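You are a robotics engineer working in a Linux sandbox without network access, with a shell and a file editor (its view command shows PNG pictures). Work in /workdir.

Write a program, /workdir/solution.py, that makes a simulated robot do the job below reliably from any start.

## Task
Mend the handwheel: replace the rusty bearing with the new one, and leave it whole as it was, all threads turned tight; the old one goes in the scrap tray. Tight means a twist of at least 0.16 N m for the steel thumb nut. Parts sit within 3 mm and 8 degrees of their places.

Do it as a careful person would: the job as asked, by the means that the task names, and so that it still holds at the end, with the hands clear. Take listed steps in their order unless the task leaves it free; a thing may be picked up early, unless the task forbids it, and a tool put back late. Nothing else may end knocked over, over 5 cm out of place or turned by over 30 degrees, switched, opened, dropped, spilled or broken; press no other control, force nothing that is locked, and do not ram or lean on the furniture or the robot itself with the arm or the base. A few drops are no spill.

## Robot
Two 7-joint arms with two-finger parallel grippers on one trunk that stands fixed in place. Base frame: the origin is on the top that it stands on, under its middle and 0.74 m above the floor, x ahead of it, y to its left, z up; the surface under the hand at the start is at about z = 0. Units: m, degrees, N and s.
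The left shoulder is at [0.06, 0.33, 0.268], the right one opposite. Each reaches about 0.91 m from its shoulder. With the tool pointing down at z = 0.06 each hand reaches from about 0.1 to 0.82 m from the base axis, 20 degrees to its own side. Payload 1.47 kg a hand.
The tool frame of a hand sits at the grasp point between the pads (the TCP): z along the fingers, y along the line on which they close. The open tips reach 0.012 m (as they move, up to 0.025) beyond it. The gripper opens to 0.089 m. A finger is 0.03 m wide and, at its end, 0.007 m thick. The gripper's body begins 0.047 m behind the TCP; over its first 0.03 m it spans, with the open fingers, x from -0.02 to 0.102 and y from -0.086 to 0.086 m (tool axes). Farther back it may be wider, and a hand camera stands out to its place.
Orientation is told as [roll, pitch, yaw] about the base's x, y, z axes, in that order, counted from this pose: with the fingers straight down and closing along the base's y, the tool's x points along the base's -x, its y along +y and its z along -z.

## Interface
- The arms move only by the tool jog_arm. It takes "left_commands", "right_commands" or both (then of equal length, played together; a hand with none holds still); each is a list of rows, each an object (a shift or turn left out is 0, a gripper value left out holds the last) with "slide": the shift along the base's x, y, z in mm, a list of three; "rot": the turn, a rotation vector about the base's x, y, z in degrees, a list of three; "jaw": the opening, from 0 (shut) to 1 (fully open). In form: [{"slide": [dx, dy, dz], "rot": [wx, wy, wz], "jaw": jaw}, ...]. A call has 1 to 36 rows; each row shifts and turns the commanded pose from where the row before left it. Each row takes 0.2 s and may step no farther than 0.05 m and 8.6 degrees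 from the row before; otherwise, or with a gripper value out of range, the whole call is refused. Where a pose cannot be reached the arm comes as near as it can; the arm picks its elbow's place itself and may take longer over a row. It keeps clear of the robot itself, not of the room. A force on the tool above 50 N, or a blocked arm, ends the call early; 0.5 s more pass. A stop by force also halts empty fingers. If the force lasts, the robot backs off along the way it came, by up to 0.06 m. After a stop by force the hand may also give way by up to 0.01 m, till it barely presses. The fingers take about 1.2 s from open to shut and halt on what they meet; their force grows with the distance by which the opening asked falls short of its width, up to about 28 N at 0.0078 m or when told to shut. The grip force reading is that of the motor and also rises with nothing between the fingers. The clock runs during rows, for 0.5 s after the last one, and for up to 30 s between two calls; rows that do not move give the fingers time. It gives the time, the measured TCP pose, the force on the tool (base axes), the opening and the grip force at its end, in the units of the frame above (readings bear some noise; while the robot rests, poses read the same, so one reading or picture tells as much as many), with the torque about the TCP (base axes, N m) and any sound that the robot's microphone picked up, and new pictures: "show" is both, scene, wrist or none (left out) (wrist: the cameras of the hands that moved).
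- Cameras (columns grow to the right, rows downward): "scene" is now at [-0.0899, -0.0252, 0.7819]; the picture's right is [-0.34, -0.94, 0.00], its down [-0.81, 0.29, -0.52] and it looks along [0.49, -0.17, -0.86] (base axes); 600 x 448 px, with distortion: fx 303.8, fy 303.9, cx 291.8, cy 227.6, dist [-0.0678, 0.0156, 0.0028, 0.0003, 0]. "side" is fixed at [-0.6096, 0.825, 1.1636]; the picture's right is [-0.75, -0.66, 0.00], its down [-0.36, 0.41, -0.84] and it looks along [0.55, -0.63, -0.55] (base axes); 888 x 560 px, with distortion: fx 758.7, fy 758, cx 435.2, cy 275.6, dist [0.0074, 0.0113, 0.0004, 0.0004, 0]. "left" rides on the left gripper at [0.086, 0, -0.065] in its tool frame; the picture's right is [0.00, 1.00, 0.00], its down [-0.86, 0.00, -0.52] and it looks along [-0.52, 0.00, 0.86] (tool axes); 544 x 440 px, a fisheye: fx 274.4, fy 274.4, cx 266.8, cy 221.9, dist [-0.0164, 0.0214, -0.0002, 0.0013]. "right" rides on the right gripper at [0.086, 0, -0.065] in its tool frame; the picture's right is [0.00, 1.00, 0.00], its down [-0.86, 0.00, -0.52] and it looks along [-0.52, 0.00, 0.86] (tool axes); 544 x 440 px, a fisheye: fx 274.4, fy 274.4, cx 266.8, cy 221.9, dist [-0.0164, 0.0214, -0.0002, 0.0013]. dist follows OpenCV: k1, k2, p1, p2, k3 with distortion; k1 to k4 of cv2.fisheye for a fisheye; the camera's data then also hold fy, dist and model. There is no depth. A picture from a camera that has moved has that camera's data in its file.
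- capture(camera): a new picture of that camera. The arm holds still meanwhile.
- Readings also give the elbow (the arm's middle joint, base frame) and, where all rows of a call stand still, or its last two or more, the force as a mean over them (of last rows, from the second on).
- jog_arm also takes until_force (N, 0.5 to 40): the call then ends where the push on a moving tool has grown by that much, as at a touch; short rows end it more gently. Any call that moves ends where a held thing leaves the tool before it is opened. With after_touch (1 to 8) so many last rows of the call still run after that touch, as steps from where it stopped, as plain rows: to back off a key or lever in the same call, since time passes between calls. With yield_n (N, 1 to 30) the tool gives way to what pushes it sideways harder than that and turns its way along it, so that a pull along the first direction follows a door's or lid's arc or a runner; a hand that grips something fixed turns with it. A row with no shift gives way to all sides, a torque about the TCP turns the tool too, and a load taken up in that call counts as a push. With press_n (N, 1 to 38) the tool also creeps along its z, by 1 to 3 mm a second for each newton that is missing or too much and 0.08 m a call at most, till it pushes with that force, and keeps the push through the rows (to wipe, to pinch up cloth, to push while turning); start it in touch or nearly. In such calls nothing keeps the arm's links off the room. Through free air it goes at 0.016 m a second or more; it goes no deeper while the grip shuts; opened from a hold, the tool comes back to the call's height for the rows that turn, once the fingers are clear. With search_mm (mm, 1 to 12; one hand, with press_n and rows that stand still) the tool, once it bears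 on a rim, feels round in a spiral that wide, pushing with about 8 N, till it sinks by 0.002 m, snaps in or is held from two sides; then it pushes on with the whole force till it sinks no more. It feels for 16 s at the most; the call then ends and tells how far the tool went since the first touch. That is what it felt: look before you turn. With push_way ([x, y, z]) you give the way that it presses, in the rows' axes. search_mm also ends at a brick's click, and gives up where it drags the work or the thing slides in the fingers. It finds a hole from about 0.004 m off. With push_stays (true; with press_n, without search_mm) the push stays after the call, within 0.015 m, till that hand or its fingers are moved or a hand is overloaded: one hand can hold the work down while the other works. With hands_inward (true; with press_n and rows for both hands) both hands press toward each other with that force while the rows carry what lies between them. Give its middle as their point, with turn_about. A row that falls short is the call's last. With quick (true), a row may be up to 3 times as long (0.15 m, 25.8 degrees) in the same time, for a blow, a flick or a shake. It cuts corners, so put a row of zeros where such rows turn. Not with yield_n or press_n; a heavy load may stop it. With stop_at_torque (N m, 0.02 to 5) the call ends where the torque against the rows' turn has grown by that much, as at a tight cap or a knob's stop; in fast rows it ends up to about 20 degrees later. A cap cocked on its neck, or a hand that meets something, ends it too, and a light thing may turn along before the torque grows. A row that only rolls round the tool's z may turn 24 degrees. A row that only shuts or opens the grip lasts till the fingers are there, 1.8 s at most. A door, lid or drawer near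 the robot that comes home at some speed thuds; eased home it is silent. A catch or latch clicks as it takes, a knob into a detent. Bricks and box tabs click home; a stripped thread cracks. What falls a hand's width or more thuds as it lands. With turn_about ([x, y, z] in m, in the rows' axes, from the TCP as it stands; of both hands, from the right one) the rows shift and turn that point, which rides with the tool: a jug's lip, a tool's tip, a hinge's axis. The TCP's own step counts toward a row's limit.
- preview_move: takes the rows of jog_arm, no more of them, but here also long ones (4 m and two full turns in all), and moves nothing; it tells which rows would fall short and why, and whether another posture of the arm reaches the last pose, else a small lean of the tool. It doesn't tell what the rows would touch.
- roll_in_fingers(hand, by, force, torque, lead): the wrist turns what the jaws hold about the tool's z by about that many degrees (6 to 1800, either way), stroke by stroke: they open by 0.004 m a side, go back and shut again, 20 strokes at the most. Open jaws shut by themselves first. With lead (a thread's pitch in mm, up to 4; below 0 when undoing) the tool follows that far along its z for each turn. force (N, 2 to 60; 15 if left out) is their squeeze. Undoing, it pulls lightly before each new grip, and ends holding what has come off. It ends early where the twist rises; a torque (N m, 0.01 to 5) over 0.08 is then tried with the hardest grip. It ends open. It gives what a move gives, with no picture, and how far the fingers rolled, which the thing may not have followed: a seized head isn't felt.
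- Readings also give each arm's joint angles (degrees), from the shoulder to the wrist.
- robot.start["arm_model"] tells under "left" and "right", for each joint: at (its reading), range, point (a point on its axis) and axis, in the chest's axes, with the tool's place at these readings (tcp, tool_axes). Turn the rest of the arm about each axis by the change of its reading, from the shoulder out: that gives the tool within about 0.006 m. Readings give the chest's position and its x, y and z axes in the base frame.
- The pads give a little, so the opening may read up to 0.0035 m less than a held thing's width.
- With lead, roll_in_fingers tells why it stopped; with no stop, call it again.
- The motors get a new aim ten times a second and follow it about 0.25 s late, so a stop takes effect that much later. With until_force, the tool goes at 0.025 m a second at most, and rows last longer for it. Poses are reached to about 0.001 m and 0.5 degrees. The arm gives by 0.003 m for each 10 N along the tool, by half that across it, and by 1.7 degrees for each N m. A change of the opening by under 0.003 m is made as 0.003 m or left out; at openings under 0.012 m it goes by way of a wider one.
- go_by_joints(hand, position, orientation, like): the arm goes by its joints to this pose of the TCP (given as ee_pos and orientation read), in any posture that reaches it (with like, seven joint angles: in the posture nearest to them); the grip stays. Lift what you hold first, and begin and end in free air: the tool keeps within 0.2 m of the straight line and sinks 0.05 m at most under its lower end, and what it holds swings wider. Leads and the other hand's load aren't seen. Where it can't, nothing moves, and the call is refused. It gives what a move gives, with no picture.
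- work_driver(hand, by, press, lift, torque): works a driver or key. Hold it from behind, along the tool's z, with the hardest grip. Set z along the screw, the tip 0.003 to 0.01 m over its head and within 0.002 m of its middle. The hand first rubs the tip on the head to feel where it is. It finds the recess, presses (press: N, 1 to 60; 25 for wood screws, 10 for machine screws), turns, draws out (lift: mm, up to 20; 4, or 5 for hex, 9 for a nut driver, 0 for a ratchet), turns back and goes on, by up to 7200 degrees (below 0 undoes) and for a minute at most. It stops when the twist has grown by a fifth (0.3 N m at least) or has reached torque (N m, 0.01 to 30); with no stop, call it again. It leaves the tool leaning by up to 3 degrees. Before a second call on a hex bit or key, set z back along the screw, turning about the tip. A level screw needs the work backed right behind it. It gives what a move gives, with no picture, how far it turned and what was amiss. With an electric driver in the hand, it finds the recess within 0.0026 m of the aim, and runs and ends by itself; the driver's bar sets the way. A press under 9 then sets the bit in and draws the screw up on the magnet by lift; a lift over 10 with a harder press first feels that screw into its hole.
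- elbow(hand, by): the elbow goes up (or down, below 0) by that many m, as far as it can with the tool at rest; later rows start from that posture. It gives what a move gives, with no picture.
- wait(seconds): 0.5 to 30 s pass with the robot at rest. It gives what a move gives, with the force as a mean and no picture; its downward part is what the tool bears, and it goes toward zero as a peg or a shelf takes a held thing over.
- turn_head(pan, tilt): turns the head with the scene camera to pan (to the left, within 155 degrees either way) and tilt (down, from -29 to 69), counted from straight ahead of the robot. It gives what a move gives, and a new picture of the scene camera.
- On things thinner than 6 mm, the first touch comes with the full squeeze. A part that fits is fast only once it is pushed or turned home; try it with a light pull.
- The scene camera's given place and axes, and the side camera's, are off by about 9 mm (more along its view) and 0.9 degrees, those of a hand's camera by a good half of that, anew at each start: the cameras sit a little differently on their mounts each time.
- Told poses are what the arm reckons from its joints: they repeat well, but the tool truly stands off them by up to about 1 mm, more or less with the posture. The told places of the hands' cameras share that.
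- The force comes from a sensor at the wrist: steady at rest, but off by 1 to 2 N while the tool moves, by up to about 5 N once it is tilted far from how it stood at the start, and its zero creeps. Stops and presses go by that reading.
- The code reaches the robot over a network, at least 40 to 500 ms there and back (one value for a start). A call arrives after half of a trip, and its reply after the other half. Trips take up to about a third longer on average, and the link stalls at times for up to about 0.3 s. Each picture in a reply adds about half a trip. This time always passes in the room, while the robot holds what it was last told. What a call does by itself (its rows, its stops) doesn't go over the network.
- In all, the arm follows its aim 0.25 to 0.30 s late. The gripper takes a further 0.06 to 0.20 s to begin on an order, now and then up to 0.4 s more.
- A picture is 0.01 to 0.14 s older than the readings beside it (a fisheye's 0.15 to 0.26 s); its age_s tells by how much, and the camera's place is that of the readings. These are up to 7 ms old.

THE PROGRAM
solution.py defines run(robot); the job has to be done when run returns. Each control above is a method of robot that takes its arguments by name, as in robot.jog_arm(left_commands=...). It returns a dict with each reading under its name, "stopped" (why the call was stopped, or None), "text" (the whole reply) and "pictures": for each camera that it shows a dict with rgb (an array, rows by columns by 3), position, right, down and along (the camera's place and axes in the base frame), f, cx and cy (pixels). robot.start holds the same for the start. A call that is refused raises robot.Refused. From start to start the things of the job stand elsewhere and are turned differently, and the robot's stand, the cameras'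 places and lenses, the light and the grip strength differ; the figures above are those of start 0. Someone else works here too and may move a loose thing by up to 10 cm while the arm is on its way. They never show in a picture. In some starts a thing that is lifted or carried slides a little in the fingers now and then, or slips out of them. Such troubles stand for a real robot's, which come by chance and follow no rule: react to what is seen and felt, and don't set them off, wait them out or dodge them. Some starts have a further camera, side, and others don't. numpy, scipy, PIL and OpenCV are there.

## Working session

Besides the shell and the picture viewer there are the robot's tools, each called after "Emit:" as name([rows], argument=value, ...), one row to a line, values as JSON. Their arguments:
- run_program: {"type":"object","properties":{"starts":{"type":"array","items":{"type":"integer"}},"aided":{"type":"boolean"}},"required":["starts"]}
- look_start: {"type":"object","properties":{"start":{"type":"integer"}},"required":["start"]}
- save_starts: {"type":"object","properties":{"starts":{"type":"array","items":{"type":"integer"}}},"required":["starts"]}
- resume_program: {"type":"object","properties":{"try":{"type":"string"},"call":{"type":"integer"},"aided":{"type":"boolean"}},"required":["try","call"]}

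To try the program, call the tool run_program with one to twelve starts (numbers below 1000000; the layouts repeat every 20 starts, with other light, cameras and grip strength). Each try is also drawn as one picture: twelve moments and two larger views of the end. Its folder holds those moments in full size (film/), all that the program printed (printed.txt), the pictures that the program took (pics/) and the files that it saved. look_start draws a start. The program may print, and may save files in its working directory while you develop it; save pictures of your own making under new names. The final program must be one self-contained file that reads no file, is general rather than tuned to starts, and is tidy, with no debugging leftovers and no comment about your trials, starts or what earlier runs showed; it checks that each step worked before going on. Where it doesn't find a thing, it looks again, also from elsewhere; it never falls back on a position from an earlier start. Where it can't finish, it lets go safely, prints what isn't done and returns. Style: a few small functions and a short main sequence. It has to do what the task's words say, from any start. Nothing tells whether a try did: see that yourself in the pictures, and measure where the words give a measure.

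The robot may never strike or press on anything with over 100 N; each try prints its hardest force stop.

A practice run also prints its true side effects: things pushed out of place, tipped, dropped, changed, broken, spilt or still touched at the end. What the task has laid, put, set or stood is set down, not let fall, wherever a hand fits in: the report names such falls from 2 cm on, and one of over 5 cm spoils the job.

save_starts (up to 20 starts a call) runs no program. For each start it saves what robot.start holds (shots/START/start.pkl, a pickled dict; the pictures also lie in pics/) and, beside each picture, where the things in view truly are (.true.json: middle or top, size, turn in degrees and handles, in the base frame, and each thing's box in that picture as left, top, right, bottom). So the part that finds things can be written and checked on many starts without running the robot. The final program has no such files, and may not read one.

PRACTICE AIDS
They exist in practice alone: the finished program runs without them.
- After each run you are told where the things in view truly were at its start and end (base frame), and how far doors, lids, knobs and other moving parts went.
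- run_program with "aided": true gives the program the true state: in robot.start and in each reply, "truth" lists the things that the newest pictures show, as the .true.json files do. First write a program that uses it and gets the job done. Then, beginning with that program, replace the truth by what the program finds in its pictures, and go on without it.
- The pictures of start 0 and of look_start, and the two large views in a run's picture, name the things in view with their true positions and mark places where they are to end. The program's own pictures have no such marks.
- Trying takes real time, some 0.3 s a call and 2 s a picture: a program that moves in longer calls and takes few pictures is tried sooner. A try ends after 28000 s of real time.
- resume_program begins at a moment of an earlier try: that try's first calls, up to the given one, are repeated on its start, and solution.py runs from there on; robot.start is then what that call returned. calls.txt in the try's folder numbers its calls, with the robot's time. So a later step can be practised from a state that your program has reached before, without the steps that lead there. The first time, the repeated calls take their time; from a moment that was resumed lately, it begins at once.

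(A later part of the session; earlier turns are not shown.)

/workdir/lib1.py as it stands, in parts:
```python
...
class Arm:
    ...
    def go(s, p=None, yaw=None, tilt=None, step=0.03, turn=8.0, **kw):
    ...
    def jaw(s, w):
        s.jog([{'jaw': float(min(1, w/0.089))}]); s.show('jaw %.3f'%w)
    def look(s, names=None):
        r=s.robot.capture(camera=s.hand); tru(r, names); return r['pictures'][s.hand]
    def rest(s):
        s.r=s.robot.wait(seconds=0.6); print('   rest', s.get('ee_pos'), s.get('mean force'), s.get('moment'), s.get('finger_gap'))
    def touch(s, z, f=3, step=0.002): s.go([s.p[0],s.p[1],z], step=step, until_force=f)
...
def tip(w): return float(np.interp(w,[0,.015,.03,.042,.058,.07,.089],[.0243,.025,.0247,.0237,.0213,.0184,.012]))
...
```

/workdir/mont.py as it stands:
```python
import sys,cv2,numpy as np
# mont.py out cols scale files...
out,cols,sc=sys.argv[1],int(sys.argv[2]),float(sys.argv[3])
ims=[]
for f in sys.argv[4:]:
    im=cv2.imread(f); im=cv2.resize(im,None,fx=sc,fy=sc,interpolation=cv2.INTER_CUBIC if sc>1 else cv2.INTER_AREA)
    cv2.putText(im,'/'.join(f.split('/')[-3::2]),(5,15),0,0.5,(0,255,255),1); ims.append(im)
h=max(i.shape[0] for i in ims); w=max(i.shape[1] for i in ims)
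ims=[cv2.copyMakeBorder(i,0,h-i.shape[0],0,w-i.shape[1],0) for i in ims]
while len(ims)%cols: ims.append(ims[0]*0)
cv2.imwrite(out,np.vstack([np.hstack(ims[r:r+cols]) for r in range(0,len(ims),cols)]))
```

Emit:
run_program(starts=[16], aided=true)

```text
start 16: the program ran to its end; ended at 136 s after 77 calls; force stops 0; side effects: none; picture: runs/006_start16/film.png
truly, at the start (base frame, m): new bearing middle [0.228, -0.106, 0.007], turned 142.0 degrees; graduated dial middle [0.282, 0.07, 0.086], turned -90.0 degrees; red handwheel middle [0.282, 0.07, 0.13], turned -90.0 degrees; brass washer middle [0.282, 0.07, 0.125], turned -90.0 degrees; steel thumb nut middle [0.282, 0.07, 0.136], turned -90.0 degrees; scrap tray top [0.452, -0.12, 0.004], turned 90.0 degrees; handwheel leaflet middle [0.595, 0.181, 0.133], turned -82.0 degrees; scrap tray middle [0.452, -0.12, 0.012], turned -90.0 degrees
truly, at the end (base frame, m): new bearing middle [0.228, -0.106, 0.007], turned 142.0 degrees; graduated dial middle [0.282, 0.07, 0.086], turned -90.0 degrees; red handwheel middle [0.282, 0.07, 0.13], turned -90.0 degrees; brass washer middle [0.342, 0.281, 0.003], turned -90.0 degrees; steel thumb nut middle [0.342, 0.21, 0.009], turned -134.0 degrees; scrap tray top [0.452, -0.12, 0.004], turned 90.0 degrees; scrap tray middle [0.452, -0.12, 0.012], turned -90.0 degrees; handwheel leaflet middle [0.595, 0.181, 0.133], turned -82.0 degrees; short spacer middle [0.332, 0.445, 0.012], turned -90.0 degrees; brass gear middle [0.242, 0.46, 0.012], turned -90.0 degrees
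0.4 -0.1 -1. ] M [ 0.02 -0.04  0.01] gap 0.0301 J [ 16.3 -11.2  -7.4 166.3  -3.8  24.8  12.2] t 118.6 
go [0.342 0.28  0.015] [  0.   0. 180.] -> [0.3414 0.2809 0.0262] [ -0.1   0.2 179.6] F [-0.2 -0.1 -0.2] M [ 0.01 -0.05  0.  ] gap 0.0301 J [ 16.6  -7.4  -7.4 166.5  -3.2  20.7  11.9] t 121.1 stopped in row 10 (left hand): the force on the tool changed by as much as was asked; the 
     brass washer [0.342, 0.281, 0.003] -90.0 0 [0.0, 0.005]
jaw 0.050 [0.3414 0.2809 0.0262] [ -0.1   0.2 179.6] -> [0.3413 0.2809 0.0262] [ -0.1   0.2 179.6] F [-0.4 -0.1 -0.4] M [ 0.01 -0.06  0.  ] gap 0.0496 J [ 16.6  -7.4  -7.4 166.5  -3.2  20.7  11.9] t 122.4 
go [0.342 0.28  0.21 ] [  0.    0.  179.6] -> [0.3421 0.2801 0.21  ] [ -0.1   0.2 179.8] F [-0.5 -0.1 -0.4] M [ 0.02 -0.07  0.01] gap 0.0496 J [ 15.3 -36.8  -4.7 152.2  -3.2  64.4  12.7] t 124.4 
jaw 0.089 [0.342 0.28  0.21 ] [  0.    0.  179.6] -> [0.3419 0.2804 0.2104] [ -0.1   0.2 179.7] F [-0.3 -0.3 -0.6] M [ 0.05 -0.04  0.01] gap 0.089 J [ 15.3 -36.9  -4.7 152.2  -3.3  64.5  12.7] t 125.8 
go [0.282 0.07  0.18 ] [  0.   0. 180.] -> [0.282  0.0696 0.1798] [  -0.1    0.1 -179.8] F [-0.4  0.8 -0.5] M [-0.09 -0.05  0.01] gap 0.089 J [ 28.2 -23.   20.5 146.4   9.4  55.7  42. ] t 128.0 
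     brass washer [0.342, 0.281, 0.003] -90.0 0 [0.0, 0.005]
go [0.222 0.07  0.18 ] [  0.   0. 180.] -> [0.2217 0.0704 0.1798] [  -0.1    0.1 -179.7] F [-0.2 -0.1 -0.5] M [ 0.03 -0.02  0.01] gap 0.089 J [ 33.3 -32.3  23.7 152.3  14.3  58.5  46.3] t 129.3 
     brass washer [0.342, 0.281, 0.003] -90.0 0 [0.0, 0.005]
go [0.282 0.07  0.18 ] [ 0.  0. 90.] -> [0.2823 0.0703 0.1794] [ 0.  -0.2 90.2] F [-0.5  0.  -0.8] M [-0.01 -0.08  0.01] gap 0.089 J [ 44.6 -21.5   4.6 146.5   2.   55.1 -42. ] t 132.4 
     new bearing [0.228, -0.106, 0.007] 142.0 0 [0.0, 0.014]
     graduated dial [0.282, 0.07, 0.086] -90.0 0 [0.076, 0.096]
     red handwheel [0.282, 0.07, 0.13] -90.0 0 [0.096, 0.164]
     brass washer [0.342, 0.281, 0.003] -90.0 0 [0.0, 0.005]
     steel thumb nut [0.342, 0.21, 0.009] -134.0 0 [0.0, 0.017]
go [0.282 0.065 0.175] [  0. -35.  90.] -> [0.2827 0.0641 0.175 ] [  0.1 -35.1  90.1] F [-0.4  0.7 -1.2] M [ 0.02 -0.03 -0.02] gap 0.089 J [ 46.    5.1  15.5 120.9 -17.   86.2 -22. ] t 134.1 
     brass washer [0.342, 0.281, 0.003] -90.0 0 [0.0, 0.005]
go [0.282 0.07  0.19 ] [ 0.  0. 90.] -> [0.282  0.0704 0.1902] [-0.1  0.  90. ] F [-0.4  0.4 -0.5] M [-0.05 -0.05  0.01] gap 0.089 J [ 45.5 -22.6   3.8 145.6   1.7  56.9 -41.9] t 135.8
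```

```bash
cd /workdir; d=$(ls -d runs/* | tail -1); echo $d; cut -c1-250 $d/printed.txt | sed 's/ J \[[^]]*\]//; s/  */ /g' | grep -v '^back\|^jaw 0.000'; cat $d/calls.txt | tail -2; python3 mont.py v/b.png 3 1.1 $(ls $d/pics/*left.png | tail -9)
```

```text
runs/006_start16
park [ 0.4543 -0.1193 0.8247] [ 51.4422 -46.8452 -27.7457] [0.4542, -0.1193, 0.8249] [46.3, -10.3, -14.8, 55.3, -0.7, 69.7, -146.1] None 2.3
go [0.282 0.07 0.22 ] [ 0. 0. 40.] -> [0.2818 0.0701 0.2194] [ 0.3 -0.3 40.2] F [ 0.2 0.2 -0.1] M [-0.02 0.04 0. ] gap 0.089 t 4.2 
 steel thumb nut [0.282, 0.07, 0.136] -90.0 0 [0.128, 0.145]
jaw 0.044 [0.282 0.07 0.22 ] [ 0. 0. 40.] -> [0.2818 0.0702 0.2196] [ 0. 0. 40.] F [-0.1 0.1 0.2] M [-0.02 -0.01 0.01] gap 0.0435 t 5.9 
go [0.282 0.07 0.159] [ 0. 0. 40.] -> [0.2824 0.0698 0.1588] [ 0.1 0. 40. ] F [0.1 0.1 0.4] M [-0.02 0.01 0. ] gap 0.0435 t 7.9 
stroke [0.282 0.07 0.1602] [ 0. 0. 260.] -> [0.2818 0.0699 0.1595] [ 0.1 0. -100. ] F [ 0.4 -0.5 -3.2] M [0.01 0.01 0.02] gap 0.0307 t 12.5 
[ 0.5 -0.51 -3.15]
stroke [0.282 0.07 0.161] [ 0. 0. 260.] -> [0.2822 0.0705 0.1606] [ 0. 0.1 -99.7] F [ 0.4 2.8 -3. ] M [-0.01 -0.03 -0.02] gap 0.0317 t 20.5 
[ 0.36 2.93 -2.68]
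stroke [0.282 0.07 0.1617] [ 0. 0. 260.] -> [0.282 0.0698 0.1616] [ 0. 0. -99.8] F [-0.2 -0.2 -0.2] M [0.03 0. 0.04] gap 0.0317 t 28.1 
[-0.22 -0.13 -0.23]
go [0.282 0.07 0.1637] [ 0. 0. 260.] -> [0.2819 0.0699 0.1616] [ 0. 0. -99.9] F [ 1.7 -1.9 -5.2] M [-0.02 -0.05 0.03] gap 0.0317 t 28.9 
go [0.282 0.07 0.1617] [ 0. 0. 260.] -> [0.282 0.0698 0.1616] [ 0. 0. -99.9] F [-0.4 0.4 -0.8] M [0.02 0.02 0.03] gap 0.0317 t 29.9 
stroke [0.282 0.07 0.1625] [ 0. 0. 260.] -> [0.2821 0.0697 0.1622] [ 0. 0. -100.1] F [ 0.1 0.3 -0.3] M [-0.01 0.02 0.03] gap 0.0307 t 37.9 
[-0.07 0.23 -0.43]
go [0.282 0.07 0.1645] [ 0. 0. 260.] -> [0.2821 0.0697 0.1622] [ 0.1 0. -100.1] F [ 1.6 -1.5 -5.3] M [-0.04 -0.02 0.04] gap 0.0307 t 38.7 
go [0.282 0.07 0.1625] [ 0. 0. 260.] -> [0.2821 0.0697 0.1622] [ 0. 0.1 -100.1] F [-0.5 0.5 -0.8] M [0.01 0.02 0.04] gap 0.0307 t 39.5 
stroke [0.282 0.07 0.1632] [ 0. 0. 260.] -> [0.2822 0.0703 0.1625] [ 0. 0.1 -100.2] F [ 1.1 -1.3 -3.4] M [0.01 0. 0.04] gap 0.032 t 48.1 
[ 0.38 -0.55 -1.11]
stroke [0.282 0.07 0.164] [ 0. 0. 260.] -> [0.2822 0.0704 0.1643] [ 0. -0.1 -100. ] F [-0.2 0. -0.3] M [0.03 0. 0.01] gap 0.0317 t 57.0 
[-0.46 0.12 -0.16]
go [0.282 0.07 0.166] [ 0. 0. 260.] -> [0.2822 0.0704 0.1643] [ 0. -0.1 -100. ] F [ 1.4 -1.8 -5.5] M [ 0. -0.04 0.03] gap 0.0317 t 57.8 
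go [0.282 0.07 0.164] [ 0. 0. 260.] -> [0.2823 0.0704 0.1643] [ 0. -0.1 -100. ] F [-0.6 0.3 -0.2] M [ 0.03 -0.01 0.02] gap 0.0317 t 58.6 
stroke [0.282 0.07 0.1648] [ 0. 0. 260.] -> [0.282 0.0699 0.1643] [ -0.1 0. -100. ] F [ 0.6 -0.6 -3.8] M [0.02 0.03 0.05] gap 0.0307 t 66.8 
[ 0.54 -0.7 -3.58]
stroke [0.282 0.07 0.1655] [ 0. 0. 260.] -> [0.2821 0.07 0.1651] [ 0. -0.2 -100. ] F [ 0.2 -0.7 -3.6] M [0.04 0. 0.04] gap 0.032 t 74.8 
[ 0.29 -0.7 -3.51]
stroke [0.282 0.07 0.1663] [ 0. 0. 260.] -> [0.2821 0.0702 0.1656] [ 0. -0.1 -100.1] F [ 0. -0.1 -3.4] M [-0.05 -0.01 0.04] gap 0.0317 t 82.9 
[ 0.05 -0.11 -3.27]
stroke [0.282 0.07 0.167] [ 0. 0. 260.] -> [0.2823 0.0698 0.1671] [ -0.1 0. -99.9] F [-0.1 0. -0.5] M [0.03 0.01 0.01] gap 0.0307 t 90.9 
[ 0.07 -0.13 -0.52]
go [0.282 0.07 0.169] [ 0. 0. 260.] -> [0.2822 0.07 0.1688] [ -0.1 0. -99.9] F [ 0.1 0. -1.4] M [0.01 0.02 0.01] gap 0.0307 t 91.7 
 steel thumb nut [0.282, 0.07, 0.145] -54.0 0 [0.137, 0.154]
go [0.282 0.07 0.21 ] [ 0. 0. 260.] -> [0.2821 0.0699 0.2102] [ -0.1 -0.1 -99.9] F [-0.3 0. -1.4] M [ 0.01 -0.04 0. ] gap 0.0307 t 93.4 
 steel thumb nut [0.282, 0.07, 0.187] -54.0 0 [0.179, 0.196]
go [0.342 0.21 0.21 ] [ 0. 0. 180.] -> [0.3423 0.21 0.2101] [ 0. -0.2 180. ] F [-0.3 0.3 -1. ] M [-0.04 -0.04 0.01] gap 0.0307 t 96.2 
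go [0.342 0.21 0.05 ] [ 0. 0. 180.] -> [0.3417 0.21 0.0496] [ 0. -0.2 -179.9] F [-0.2 0.1 -1.2] M [-0.01 -0.02 0.01] gap 0.0307 t 98.0 
go [0.342 0.21 0.02 ] [ 0. 0. 180.] -> [0.3425 0.2094 0.0319] [ 0. -0.2 -179.9] F [-0.4 0. 0.1] M [ 0.01 -0.01 0.01] gap 0.0307 t 100.9 stopped in row 12 (left hand): the force on the tool ch
 steel thumb nut [0.342, 0.21, 0.009] -134.0 0 [0.0, 0.017]
jaw 0.050 [0.3425 0.2094 0.0319] [ 0. -0.2 180.1] -> [0.3426 0.2094 0.0318] [ 0. -0.2 -179.9] F [ 0. 0. -0.3] M [ 0. -0.01 0.01] gap 0.0506 t 102.2 
go [0.342 0.21 0.21 ] [ 0. 0. 180.1] -> [0.3409 0.2102 0.2098] [ 0.1 0.3 -179.9] F [-0.2 0. -0.7] M [ 0.01 -0.02 0.01] gap 0.0506 t 104.0 
go [0.282 0.07 0.19 ] [ 0. 0. 180.] -> [0.281 0.0703 0.1899] [ -0.2 0.2 179.6] F [-0.1 -0.2 -0.7] M [ 0.03 -0.01 0.01] gap 0.0506 t 105.8 
 steel thumb nut [0.342, 0.21, 0.009] -134.0 0 [0.0, 0.017]
jaw 0.045 [0.282 0.07 0.19 ] [ 0. 0. 180.] -> [0.2812 0.0706 0.1899] [ -0.1 0.2 179.6] F [ 0.1 -0.1 -0.7] M [0.01 0.01 0.01] gap 0.0451 t 106.9 
go [0.282 0.07 0.1479] [ 0. 0. 180.] -> [0.2816 0.0706 0.1485] [ -0.2 0.2 179.6] F [-0.4 0.1 -0.4] M [-0.01 -0.06 0.01] gap 0.0451 t 108.5 
 brass washer [0.282, 0.07, 0.125] -90.0 0 [0.122, 0.127]
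 brass washer [0.282, 0.071, 0.125] -90.0 0 [0.122, 0.127]
go [0.282 0.07 0.21 ] [ 0. 0. 180.] -> [0.282 0.0709 0.2105] [ -0.1 0.2 179.7] F [ 0.4 0.3 -0.5] M [-0.05 0.06 0. ] gap 0.0301 t 113.3 
 brass washer [0.282, 0.071, 0.187] -90.0 0 [0.184, 0.189]
 rest [0.2819 0.0709 0.2102] [ 0.18 0.24 -0.44] [-0.05 0.03 0. ] 0.0301
go [0.342 0.28 0.21 ] [ 0. 0. 180.] -> [0.3421 0.2812 0.2111] [ -0.1 0.2 179.7] F [-0.3 0. -0.7] M [ 0.01 -0.06 0.02] gap 0.0301 t 116.8 
go [0.342 0.28 0.04 ] [ 0. 0. 180.] -> [0.3418 0.2817 0.0407] [ -0.2 0.2 179.6] F [-0.4 -0.1 -1. ] M [ 0.02 -0.04 0.01] gap 0.0301 t 118.6 
go [0.342 0.28 0.015] [ 0. 0. 180.] -> [0.3414 0.2809 0.0262] [ -0.1 0.2 179.6] F [-0.2 -0.1 -0.2] M [ 0.01 -0.05 0. ] gap 0.0301 t 121.1 stopped in row 10 (left hand): the force on the tool chang
 brass washer [0.342, 0.281, 0.003] -90.0 0 [0.0, 0.005]
jaw 0.050 [0.3414 0.2809 0.0262] [ -0.1 0.2 179.6] -> [0.3413 0.2809 0.0262] [ -0.1 0.2 179.6] F [-0.4 -0.1 -0.4] M [ 0.01 -0.06 0. ] gap 0.0496 t 122.4 
go [0.342 0.28 0.21 ] [ 0. 0. 179.6] -> [0.3421 0.2801 0.21 ] [ -0.1 0.2 179.8] F [-0.5 -0.1 -0.4] M [ 0.02 -0.07 0.01] gap 0.0496 t 124.4 
jaw 0.089 [0.342 0.28 0.21 ] [ 0. 0. 179.6] -> [0.3419 0.2804 0.2104] [ -0.1 0.2 179.7] F [-0.3 -0.3 -0.6] M [ 0.05 -0.04 0.01] gap 0.089 t 125.8 
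go [0.282 0.07 0.18 ] [ 0. 0. 180.] -> [0.282 0.0696 0.1798] [ -0.1 0.1 -179.8] F [-0.4 0.8 -0.5] M [-0.09 -0.05 0.01] gap 0.089 t 128.0 
 brass washer [0.342, 0.281, 0.003] -90.0 0 [0.0, 0.005]
go [0.222 0.07 0.18 ] [ 0. 0. 180.] -> [0.2217 0.0704 0.1798] [ -0.1 0.1 -179.7] F [-0.2 -0.1 -0.5] M [ 0.03 -0.02 0.01] gap 0.089 t 129.3 
 brass washer [0.342, 0.281, 0.003] -90.0 0 [0.0, 0.005]
go [0.282 0.07 0.18 ] [ 0. 0. 90.] -> [0.2823 0.0703 0.1794] [ 0. -0.2 90.2] F [-0.5 0. -0.8] M [-0.01 -0.08 0.01] gap 0.089 t 132.4 
 new bearing [0.228, -0.106, 0.007] 142.0 0 [0.0, 0.014]
 graduated dial [0.282, 0.07, 0.086] -90.0 0 [0.076, 0.096]
 red handwheel [0.282, 0.07, 0.13] -90.0 0 [0.096, 0.164]
 brass washer [0.342, 0.281, 0.003] -90.0 0 [0.0, 0.005]
 steel thumb nut [0.342, 0.21, 0.009] -134.0 0 [0.0, 0.017]
go [0.282 0.065 0.175] [ 0. -35. 90.] -> [0.2827 0.0641 0.175 ] [ 0.1 -35.1 90.1] F [-0.4 0.7 -1.2] M [ 0.02 -0.03 -0.02] gap 0.089 t 134.1 
 brass washer [0.342, 0.281, 0.003] -90.0 0 [0.0, 0.005]
go [0.282 0.07 0.19 ] [ 0. 0. 90.] -> [0.282 0.0704 0.1902] [-0.1 0. 90. ] F [-0.4 0.4 -0.5] M [-0.05 -0.05 0.01] gap 0.089 t 135.8 
76 134.1 s capture
77 135.8 s jog_arm
```

View /workdir/v/b.png

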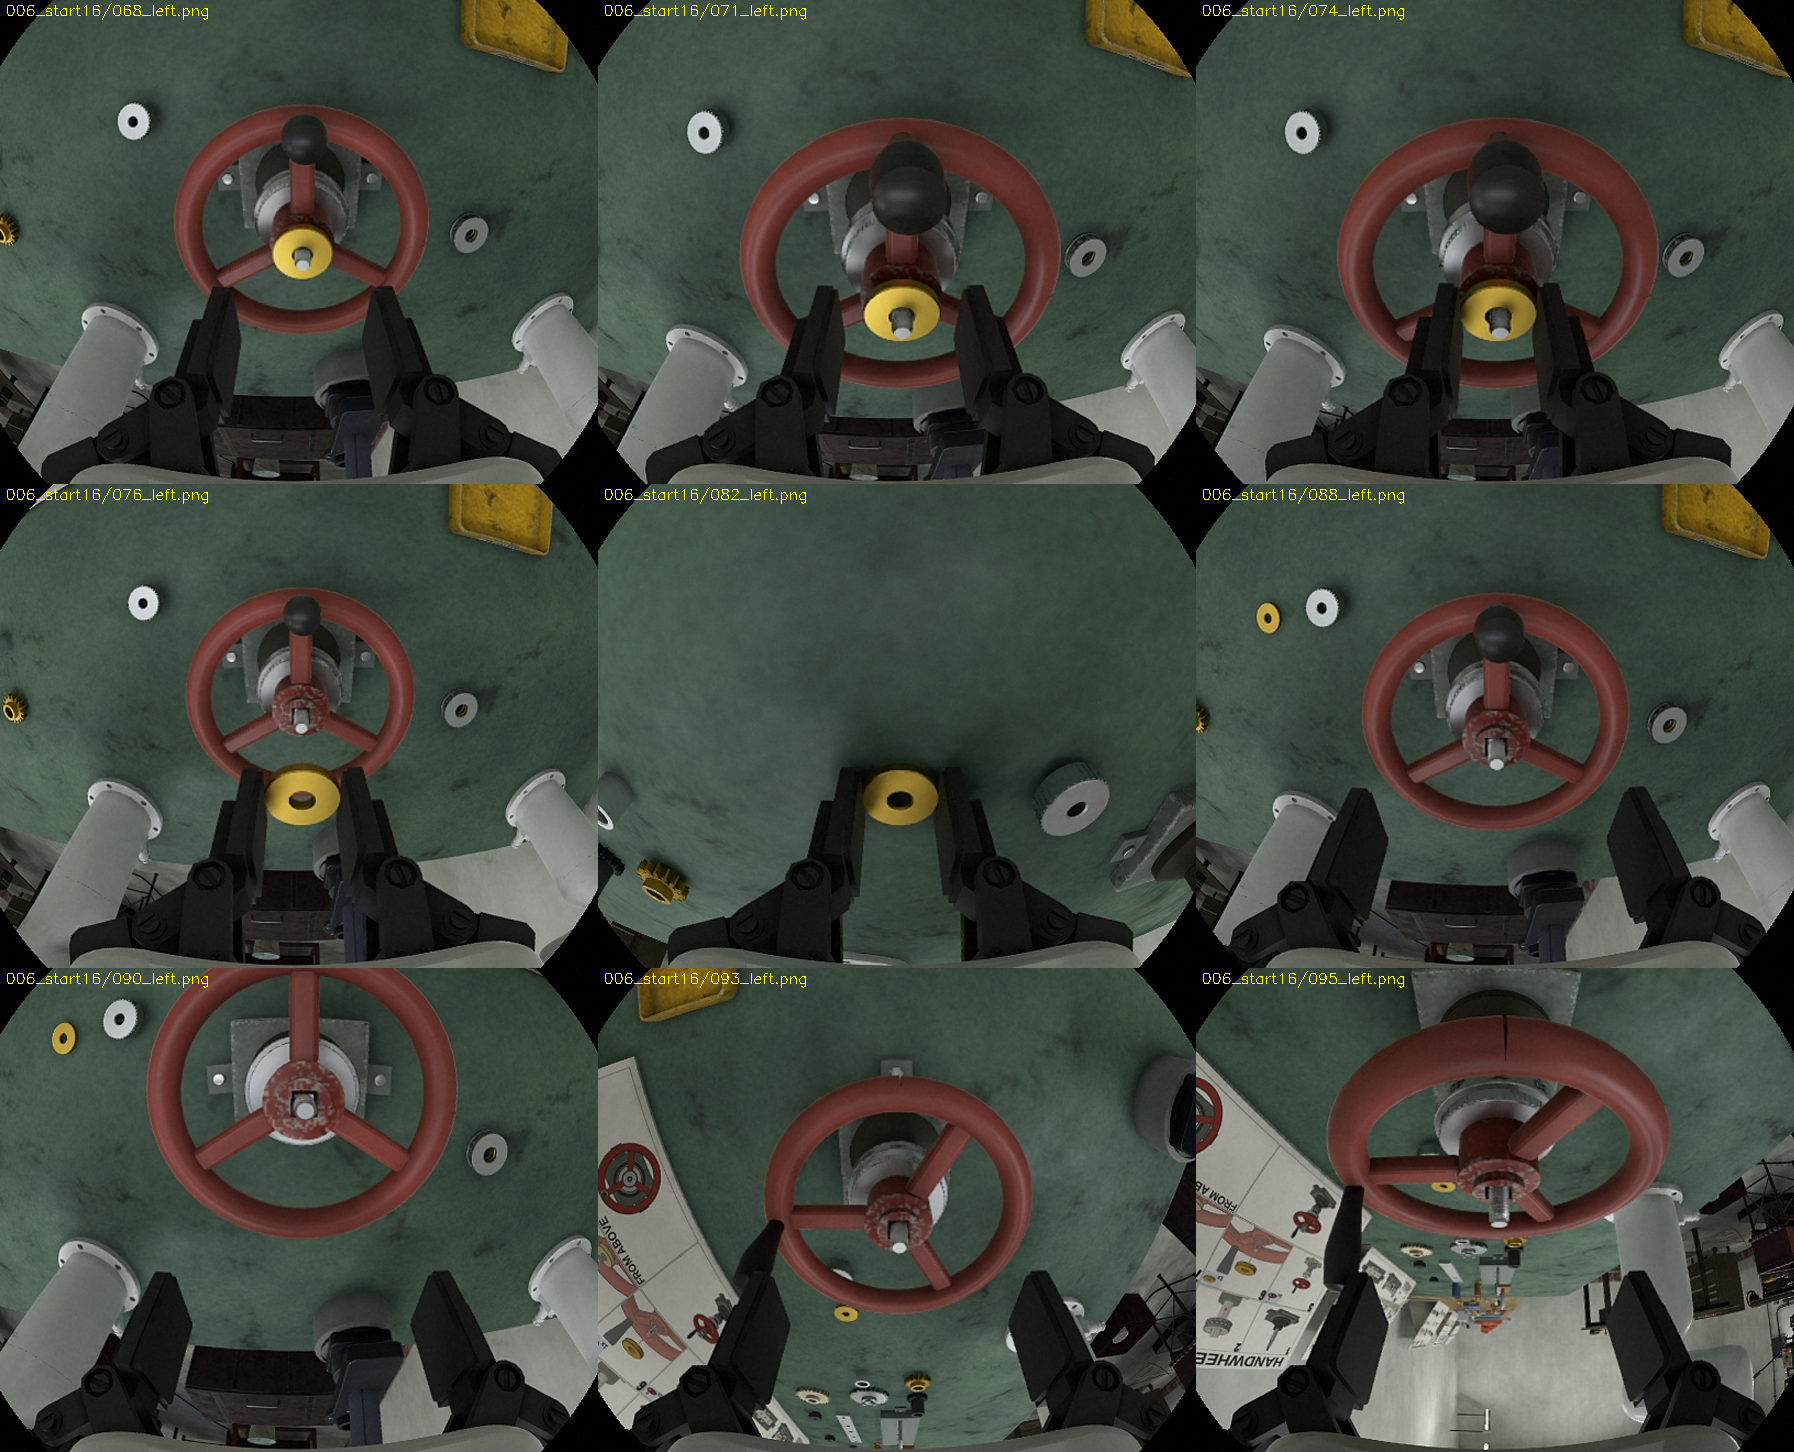

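```bash
cd /workdir; python3 -c "
import cv2,numpy as np
d='runs/006_start16/pics/'
a=cv2.imread(d+'095_left.png')[20:300,100:460]; b=cv2.imread(d+'090_left.png')[60:200,190:370]
a=cv2.resize(a,None,fx=3,fy=3,interpolation=cv2.INTER_CUBIC); b=cv2.resize(b,None,fx=6,fy=6,interpolation=cv2.INTER_CUBIC)
cv2.imwrite('v/a.png',cv2.convertScaleAbs(np.hstack([a,b[:,140:940]]),alpha=1.5))"; grep -n 'capture' runs/006_start16/calls.txt | tr '\n' ' '
```

```text
2:2 2.4 s capture 4:4 4.3 s capture 43:43 91.8 s capture 45:45 93.5 s capture 49:49 100.9 s capture 53:53 105.8 s capture 56:56 108.6 s capture 58:58 110.1 s capture 60:60 113.4 s capture 65:65 121.2 s capture 70:70 128.1 s capture 72:72 129.3 s capture 74:74 132.4 s capture 76:76 134.1 s capture 
```

View /workdir/v/a.png

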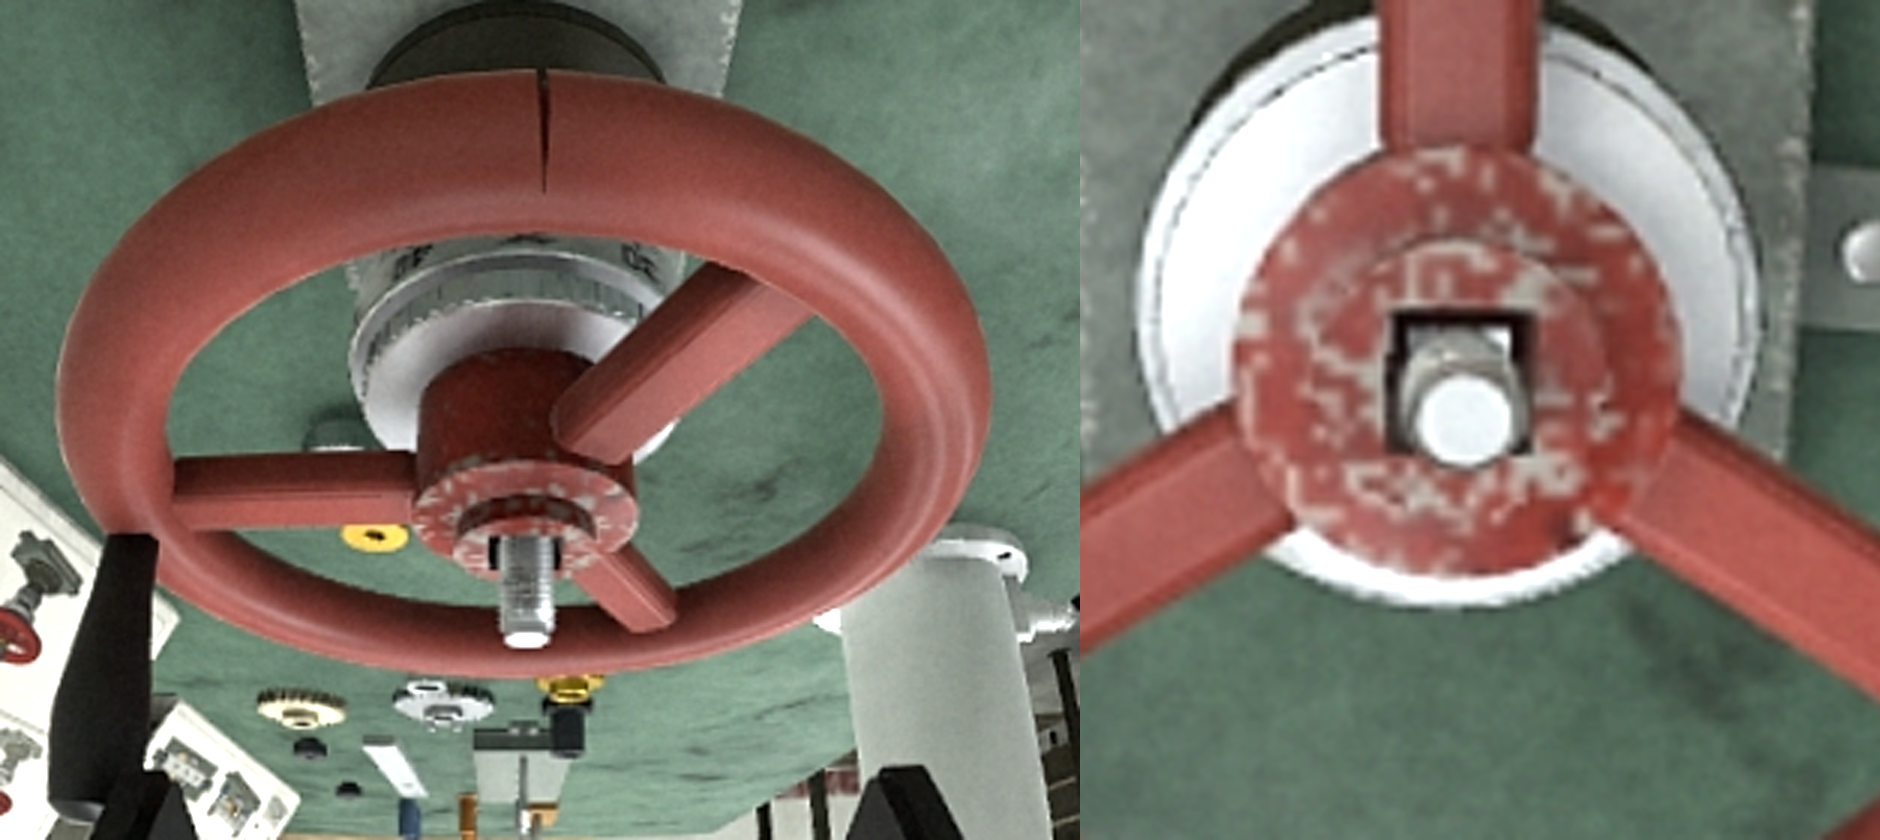

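```bash
cd /workdir; cat > body.py <<'EOF'
S=np.array([0.282,0.07,0])
def at(x,y,z): return S+[x,y,z]
def run(robot):
    L = Arm(robot, 'left')
    L.go(at(0,0,0.22),90); L.jaw(0.03); L.go(at(0.035,0,0.22),0); L.rest()
    L.go(at(0.035,0,0.15),step=0.01); L.look(['red'])
    L.go(at(0.035,0,0.127),step=0.003,until_force=4); L.look(['red']); L.jaw(0); L.look(['red'])
    L.go(at(0.035,0,0.14),step=0.002); L.rest(); L.look(['red'])
    L.go(at(0.035,0,0.19),step=0.005); L.rest(); L.look(['red'])
    robot.wait(seconds=5); L.look(['red'])
    L.go(at(0.06,-0.20,0.19),step=0.02); L.go(at(0.10,-0.10,0.19),step=0.02) if 0 else None
    L.look(['red'])
    L.go(at(-0.01,0.15,0.19),step=0.02);  L.look(['red'])
    L.go(at(-0.01,0.15,0.05),step=0.02); L.touch(0.02,f=3); L.rest(); L.look(['red']); L.jaw(0.03); L.look(['red'])
    L.go(at(-0.01,0.15,0.19)); L.look(['red']); L.jaw(0.089)
    L.go(at(0,0,0.18),90); L.look(['dial'])
    L.go(at(0,0,0.18),180); L.go(at(-0.06,0,0.16),180); L.look(['dial'])
    L.go(at(0,0,0.18),180); L.jaw(0.075)
    L.go(at(0,0,0.080+tip(.058)),step=0.01); L.look(['dial']); L.jaw(0); L.look(['dial'])
    L.go(at(0,0,0.19),step=0.005); L.rest(); L.look(['dial'])
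    L.go(at(0.08,-0.10,0.19)); L.go(at(0.08,-0.10,0.04)); L.touch(0.015); L.jaw(0.075); L.look(['dial']); L.go(at(0.08,-0.10,0.19))
    L.go(at(0,0,0.18),180); L.look(['collar']); L.jaw(0.045)
    L.go(at(0,0,0.0655+tip(.03)),step=0.01); L.look(['collar']); L.jaw(0); L.look(['collar'])
    L.go(at(0,0,0.18),step=0.005); L.rest(); L.look(['collar'])
    L.go(at(0.12,0.09,0.18)); L.go(at(0.12,0.09,0.04)); L.touch(0.015); L.jaw(0.045); L.look(['collar']); L.go(at(0.12,0.09,0.18))
    L.go(at(0,0,0.18),180); L.look(['rusty']); L.jaw(0.058)
    L.go(at(0,0,0.052+tip(.042)),step=0.01); L.look(['rusty']); L.jaw(0); L.look(['rusty'])
    L.go(at(0,0,0.18),step=0.005); L.rest(); L.look(['rusty'])
    L.go([0.452,-0.12,0.18],90); L.go([0.452,-0.12,0.045]); L.touch(0.015); L.jaw(0.054); L.look(['rusty']); L.go([0.452,-0.12,0.18]); L.jaw(0.089)
    L.go(at(0,0,0.18),90); L.look(['rusty'])
    L.go(at(0.0,-0.005,0.16),90,(0,-45)); L.look(['rusty'])
    L.go(at(0.0,0.0,0.19),90); 
EOF
cat lib1.py body.py > solution.py
cat > pr.sh <<'EOF'
#!/bin/bash
d=${1:-$(ls -d runs/* | tail -1)}; echo $d
cut -c1-300 $d/printed.txt | sed 's/ J \[[^]]*\]//; s/  */ /g; s/^go \[[^]]*\] \[[^]]*\] ->/go/; s/^\(jaw [0-9.]*\) \[[^]]*\] \[[^]]*\] ->/\1/; s/(left hand): the force on the tool.*/TOUCH/'
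EOF
chmod +x pr.sh
```

```text
(no output)
```

Emit:
resume_program(try="006_start16", call=77, aided=true)

```text
start 16: the program crashed; ended at 235 s after 71 calls; force stops 0; side effects: none; picture: runs/007_start16/film.png
truly, at the start (base frame, m): new bearing middle [0.228, -0.106, 0.007], turned 142.0 degrees; graduated dial middle [0.282, 0.07, 0.086], turned -90.0 degrees; red handwheel middle [0.282, 0.07, 0.13], turned -90.0 degrees; brass washer middle [0.282, 0.07, 0.125], turned -90.0 degrees; steel thumb nut middle [0.282, 0.07, 0.136], turned -90.0 degrees; scrap tray top [0.452, -0.12, 0.004], turned 90.0 degrees; handwheel leaflet middle [0.595, 0.181, 0.133], turned -82.0 degrees; scrap tray middle [0.452, -0.12, 0.012], turned -90.0 degrees
truly, at the end (base frame, m): new bearing middle [0.228, -0.106, 0.007], turned 142.0 degrees; black collar middle [0.403, 0.159, 0.006], turned -90.0 degrees; graduated dial middle [0.362, -0.03, 0.01], turned -90.0 degrees; red handwheel middle [0.239, 0.219, 0.034], turned -90.0 degrees; brass washer middle [0.342, 0.281, 0.003], turned -90.0 degrees; steel thumb nut middle [0.342, 0.21, 0.009], turned -134.0 degrees; rusty bearing middle [0.282, 0.07, 0.057], turned -90.0 degrees; scrap tray top [0.452, -0.12, 0.004], turned 90.0 degrees; scrap tray middle [0.452, -0.12, 0.012], turned -90.0 degrees; handwheel leaflet middle [0.595, 0.181, 0.133], turned -82.0 degrees; short spacer middle [0.332, 0.445, 0.012], turned -90.0 degrees; brass gear middle [0.242, 0.46, 0.012], turned -90.0 degrees
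  0.4 -179.9] F [-0.3  0.  -0.4] M [ 0.01 -0.04  0.01] gap 0.0448 J [ 12.5   8.1  13.4 147.5  -5.1  24.5  30.6] t 227.5 
     black collar [0.403, 0.159, 0.006] -90.0 0 [0.0, 0.012]
go [0.402 0.16  0.18 ] [  0.    0.  180.2] -> [0.4012 0.1596 0.1798] [   0.     0.  -179.9] F [-0.6  0.  -0.7] M [ 0.02 -0.07  0.  ] gap 0.0448 J [ 12.5 -13.9  13.5 139.4   4.   54.2  23.4] t 229.4 
go [0.282 0.07  0.18 ] [  0.   0. 180.] -> [0.2807 0.0697 0.1801] [  -0.1    0.  -179.8] F [-0.1  0.  -0.1] M [0.   0.   0.01] gap 0.0448 J [ 22.8 -24.1  25.7 146.4  12.2  56.2  39.8] t 231.0 
     rusty bearing [0.282, 0.07, 0.057] -90.0 0 [0.05, 0.064]
jaw 0.058 [0.282 0.07  0.18 ] [  0.   0. 180.] -> [0.2814 0.0697 0.18  ] [  0.    0.  179.6] F [-0.5 -0.1 -0.3] M [ 0.02 -0.07  0.01] gap 0.0579 J [ 22.9 -23.9  25.5 146.3  12.2  56.1  39.2] t 232.3 
go [0.282  0.07   0.0757] [  0.   0. 180.] -> [0.2829 0.0688 0.0894] [  1.1   1.1 179.7] F [-11.3  13.8  34.6] M [-0.54 -0.47 -0.02] gap 0.0579 J [ 21.4 -12.2  29.4 154.6  10.3  34.9  41.6] t 235.1 
Traceback (most recent call last):
  File "solution.py", line 95, in run
    L.go(at(0,0,0.052+tip(.042)),step=0.01); L.look(['rusty']); L.jaw(0); L.look(['rusty'])
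    ~~~~^^^^^^^^^^^^^^^^^^^^^^^^^^^^^^^^^^^
  File "solution.py", line 47, in go
    elif np.linalg.norm(s.get('ee_pos')-s.p)>0.006 and not kw: raise RuntimeError(s.r['text'])
                                                               ^^^^^^^^^^^^^^^^^^^^^^^^^^^^^^^
RuntimeError: t: 235.1
left_ee_pos: [0.2829, 0.0688, 0.0894]
left_orientation: [1.1, 1.1, 179.7]
left_force: [-11.3, 13.8, 34.6]
left_moment: [-0.54, -0.47, -0.02]
left_finger_gap: 0.0579
left_gripper_force: 0.0
left_joint angles: [21.4, -12.2, 29.4, 154.6, 10.3, 34.9, 41.6]
left_elbow: [0.035, 0.3121, 0.5639]
right_ee_pos: [0.4541, -0.1197, 0.8246]
right_orientation: [51.6, -47.0, -27.7]
right_force: [-0.5, -0.6, 0.5]
right_moment: [-0.01, 0.05, 0.0]
right_finger_gap: 0.089
right_gripper_force: 0.0
right_joint angles: [46.2, -10.4, -14.7, 55.6, -0.7, 69.5, -146.2]
right_elbow: [0.0671, -0.341, 0.5651]
left joints allow a turn about the tool's z of: [220.0, -170.0]
chest position: [0.0, 0.0001, 0.2681]
chest axes: [[1.0, 0.0, 0.0004], [0.0, 1.0, 0.0], [-0.0004, 0.0, 1.0]]
head pan, tilt: [-6.0, 60.2]
```

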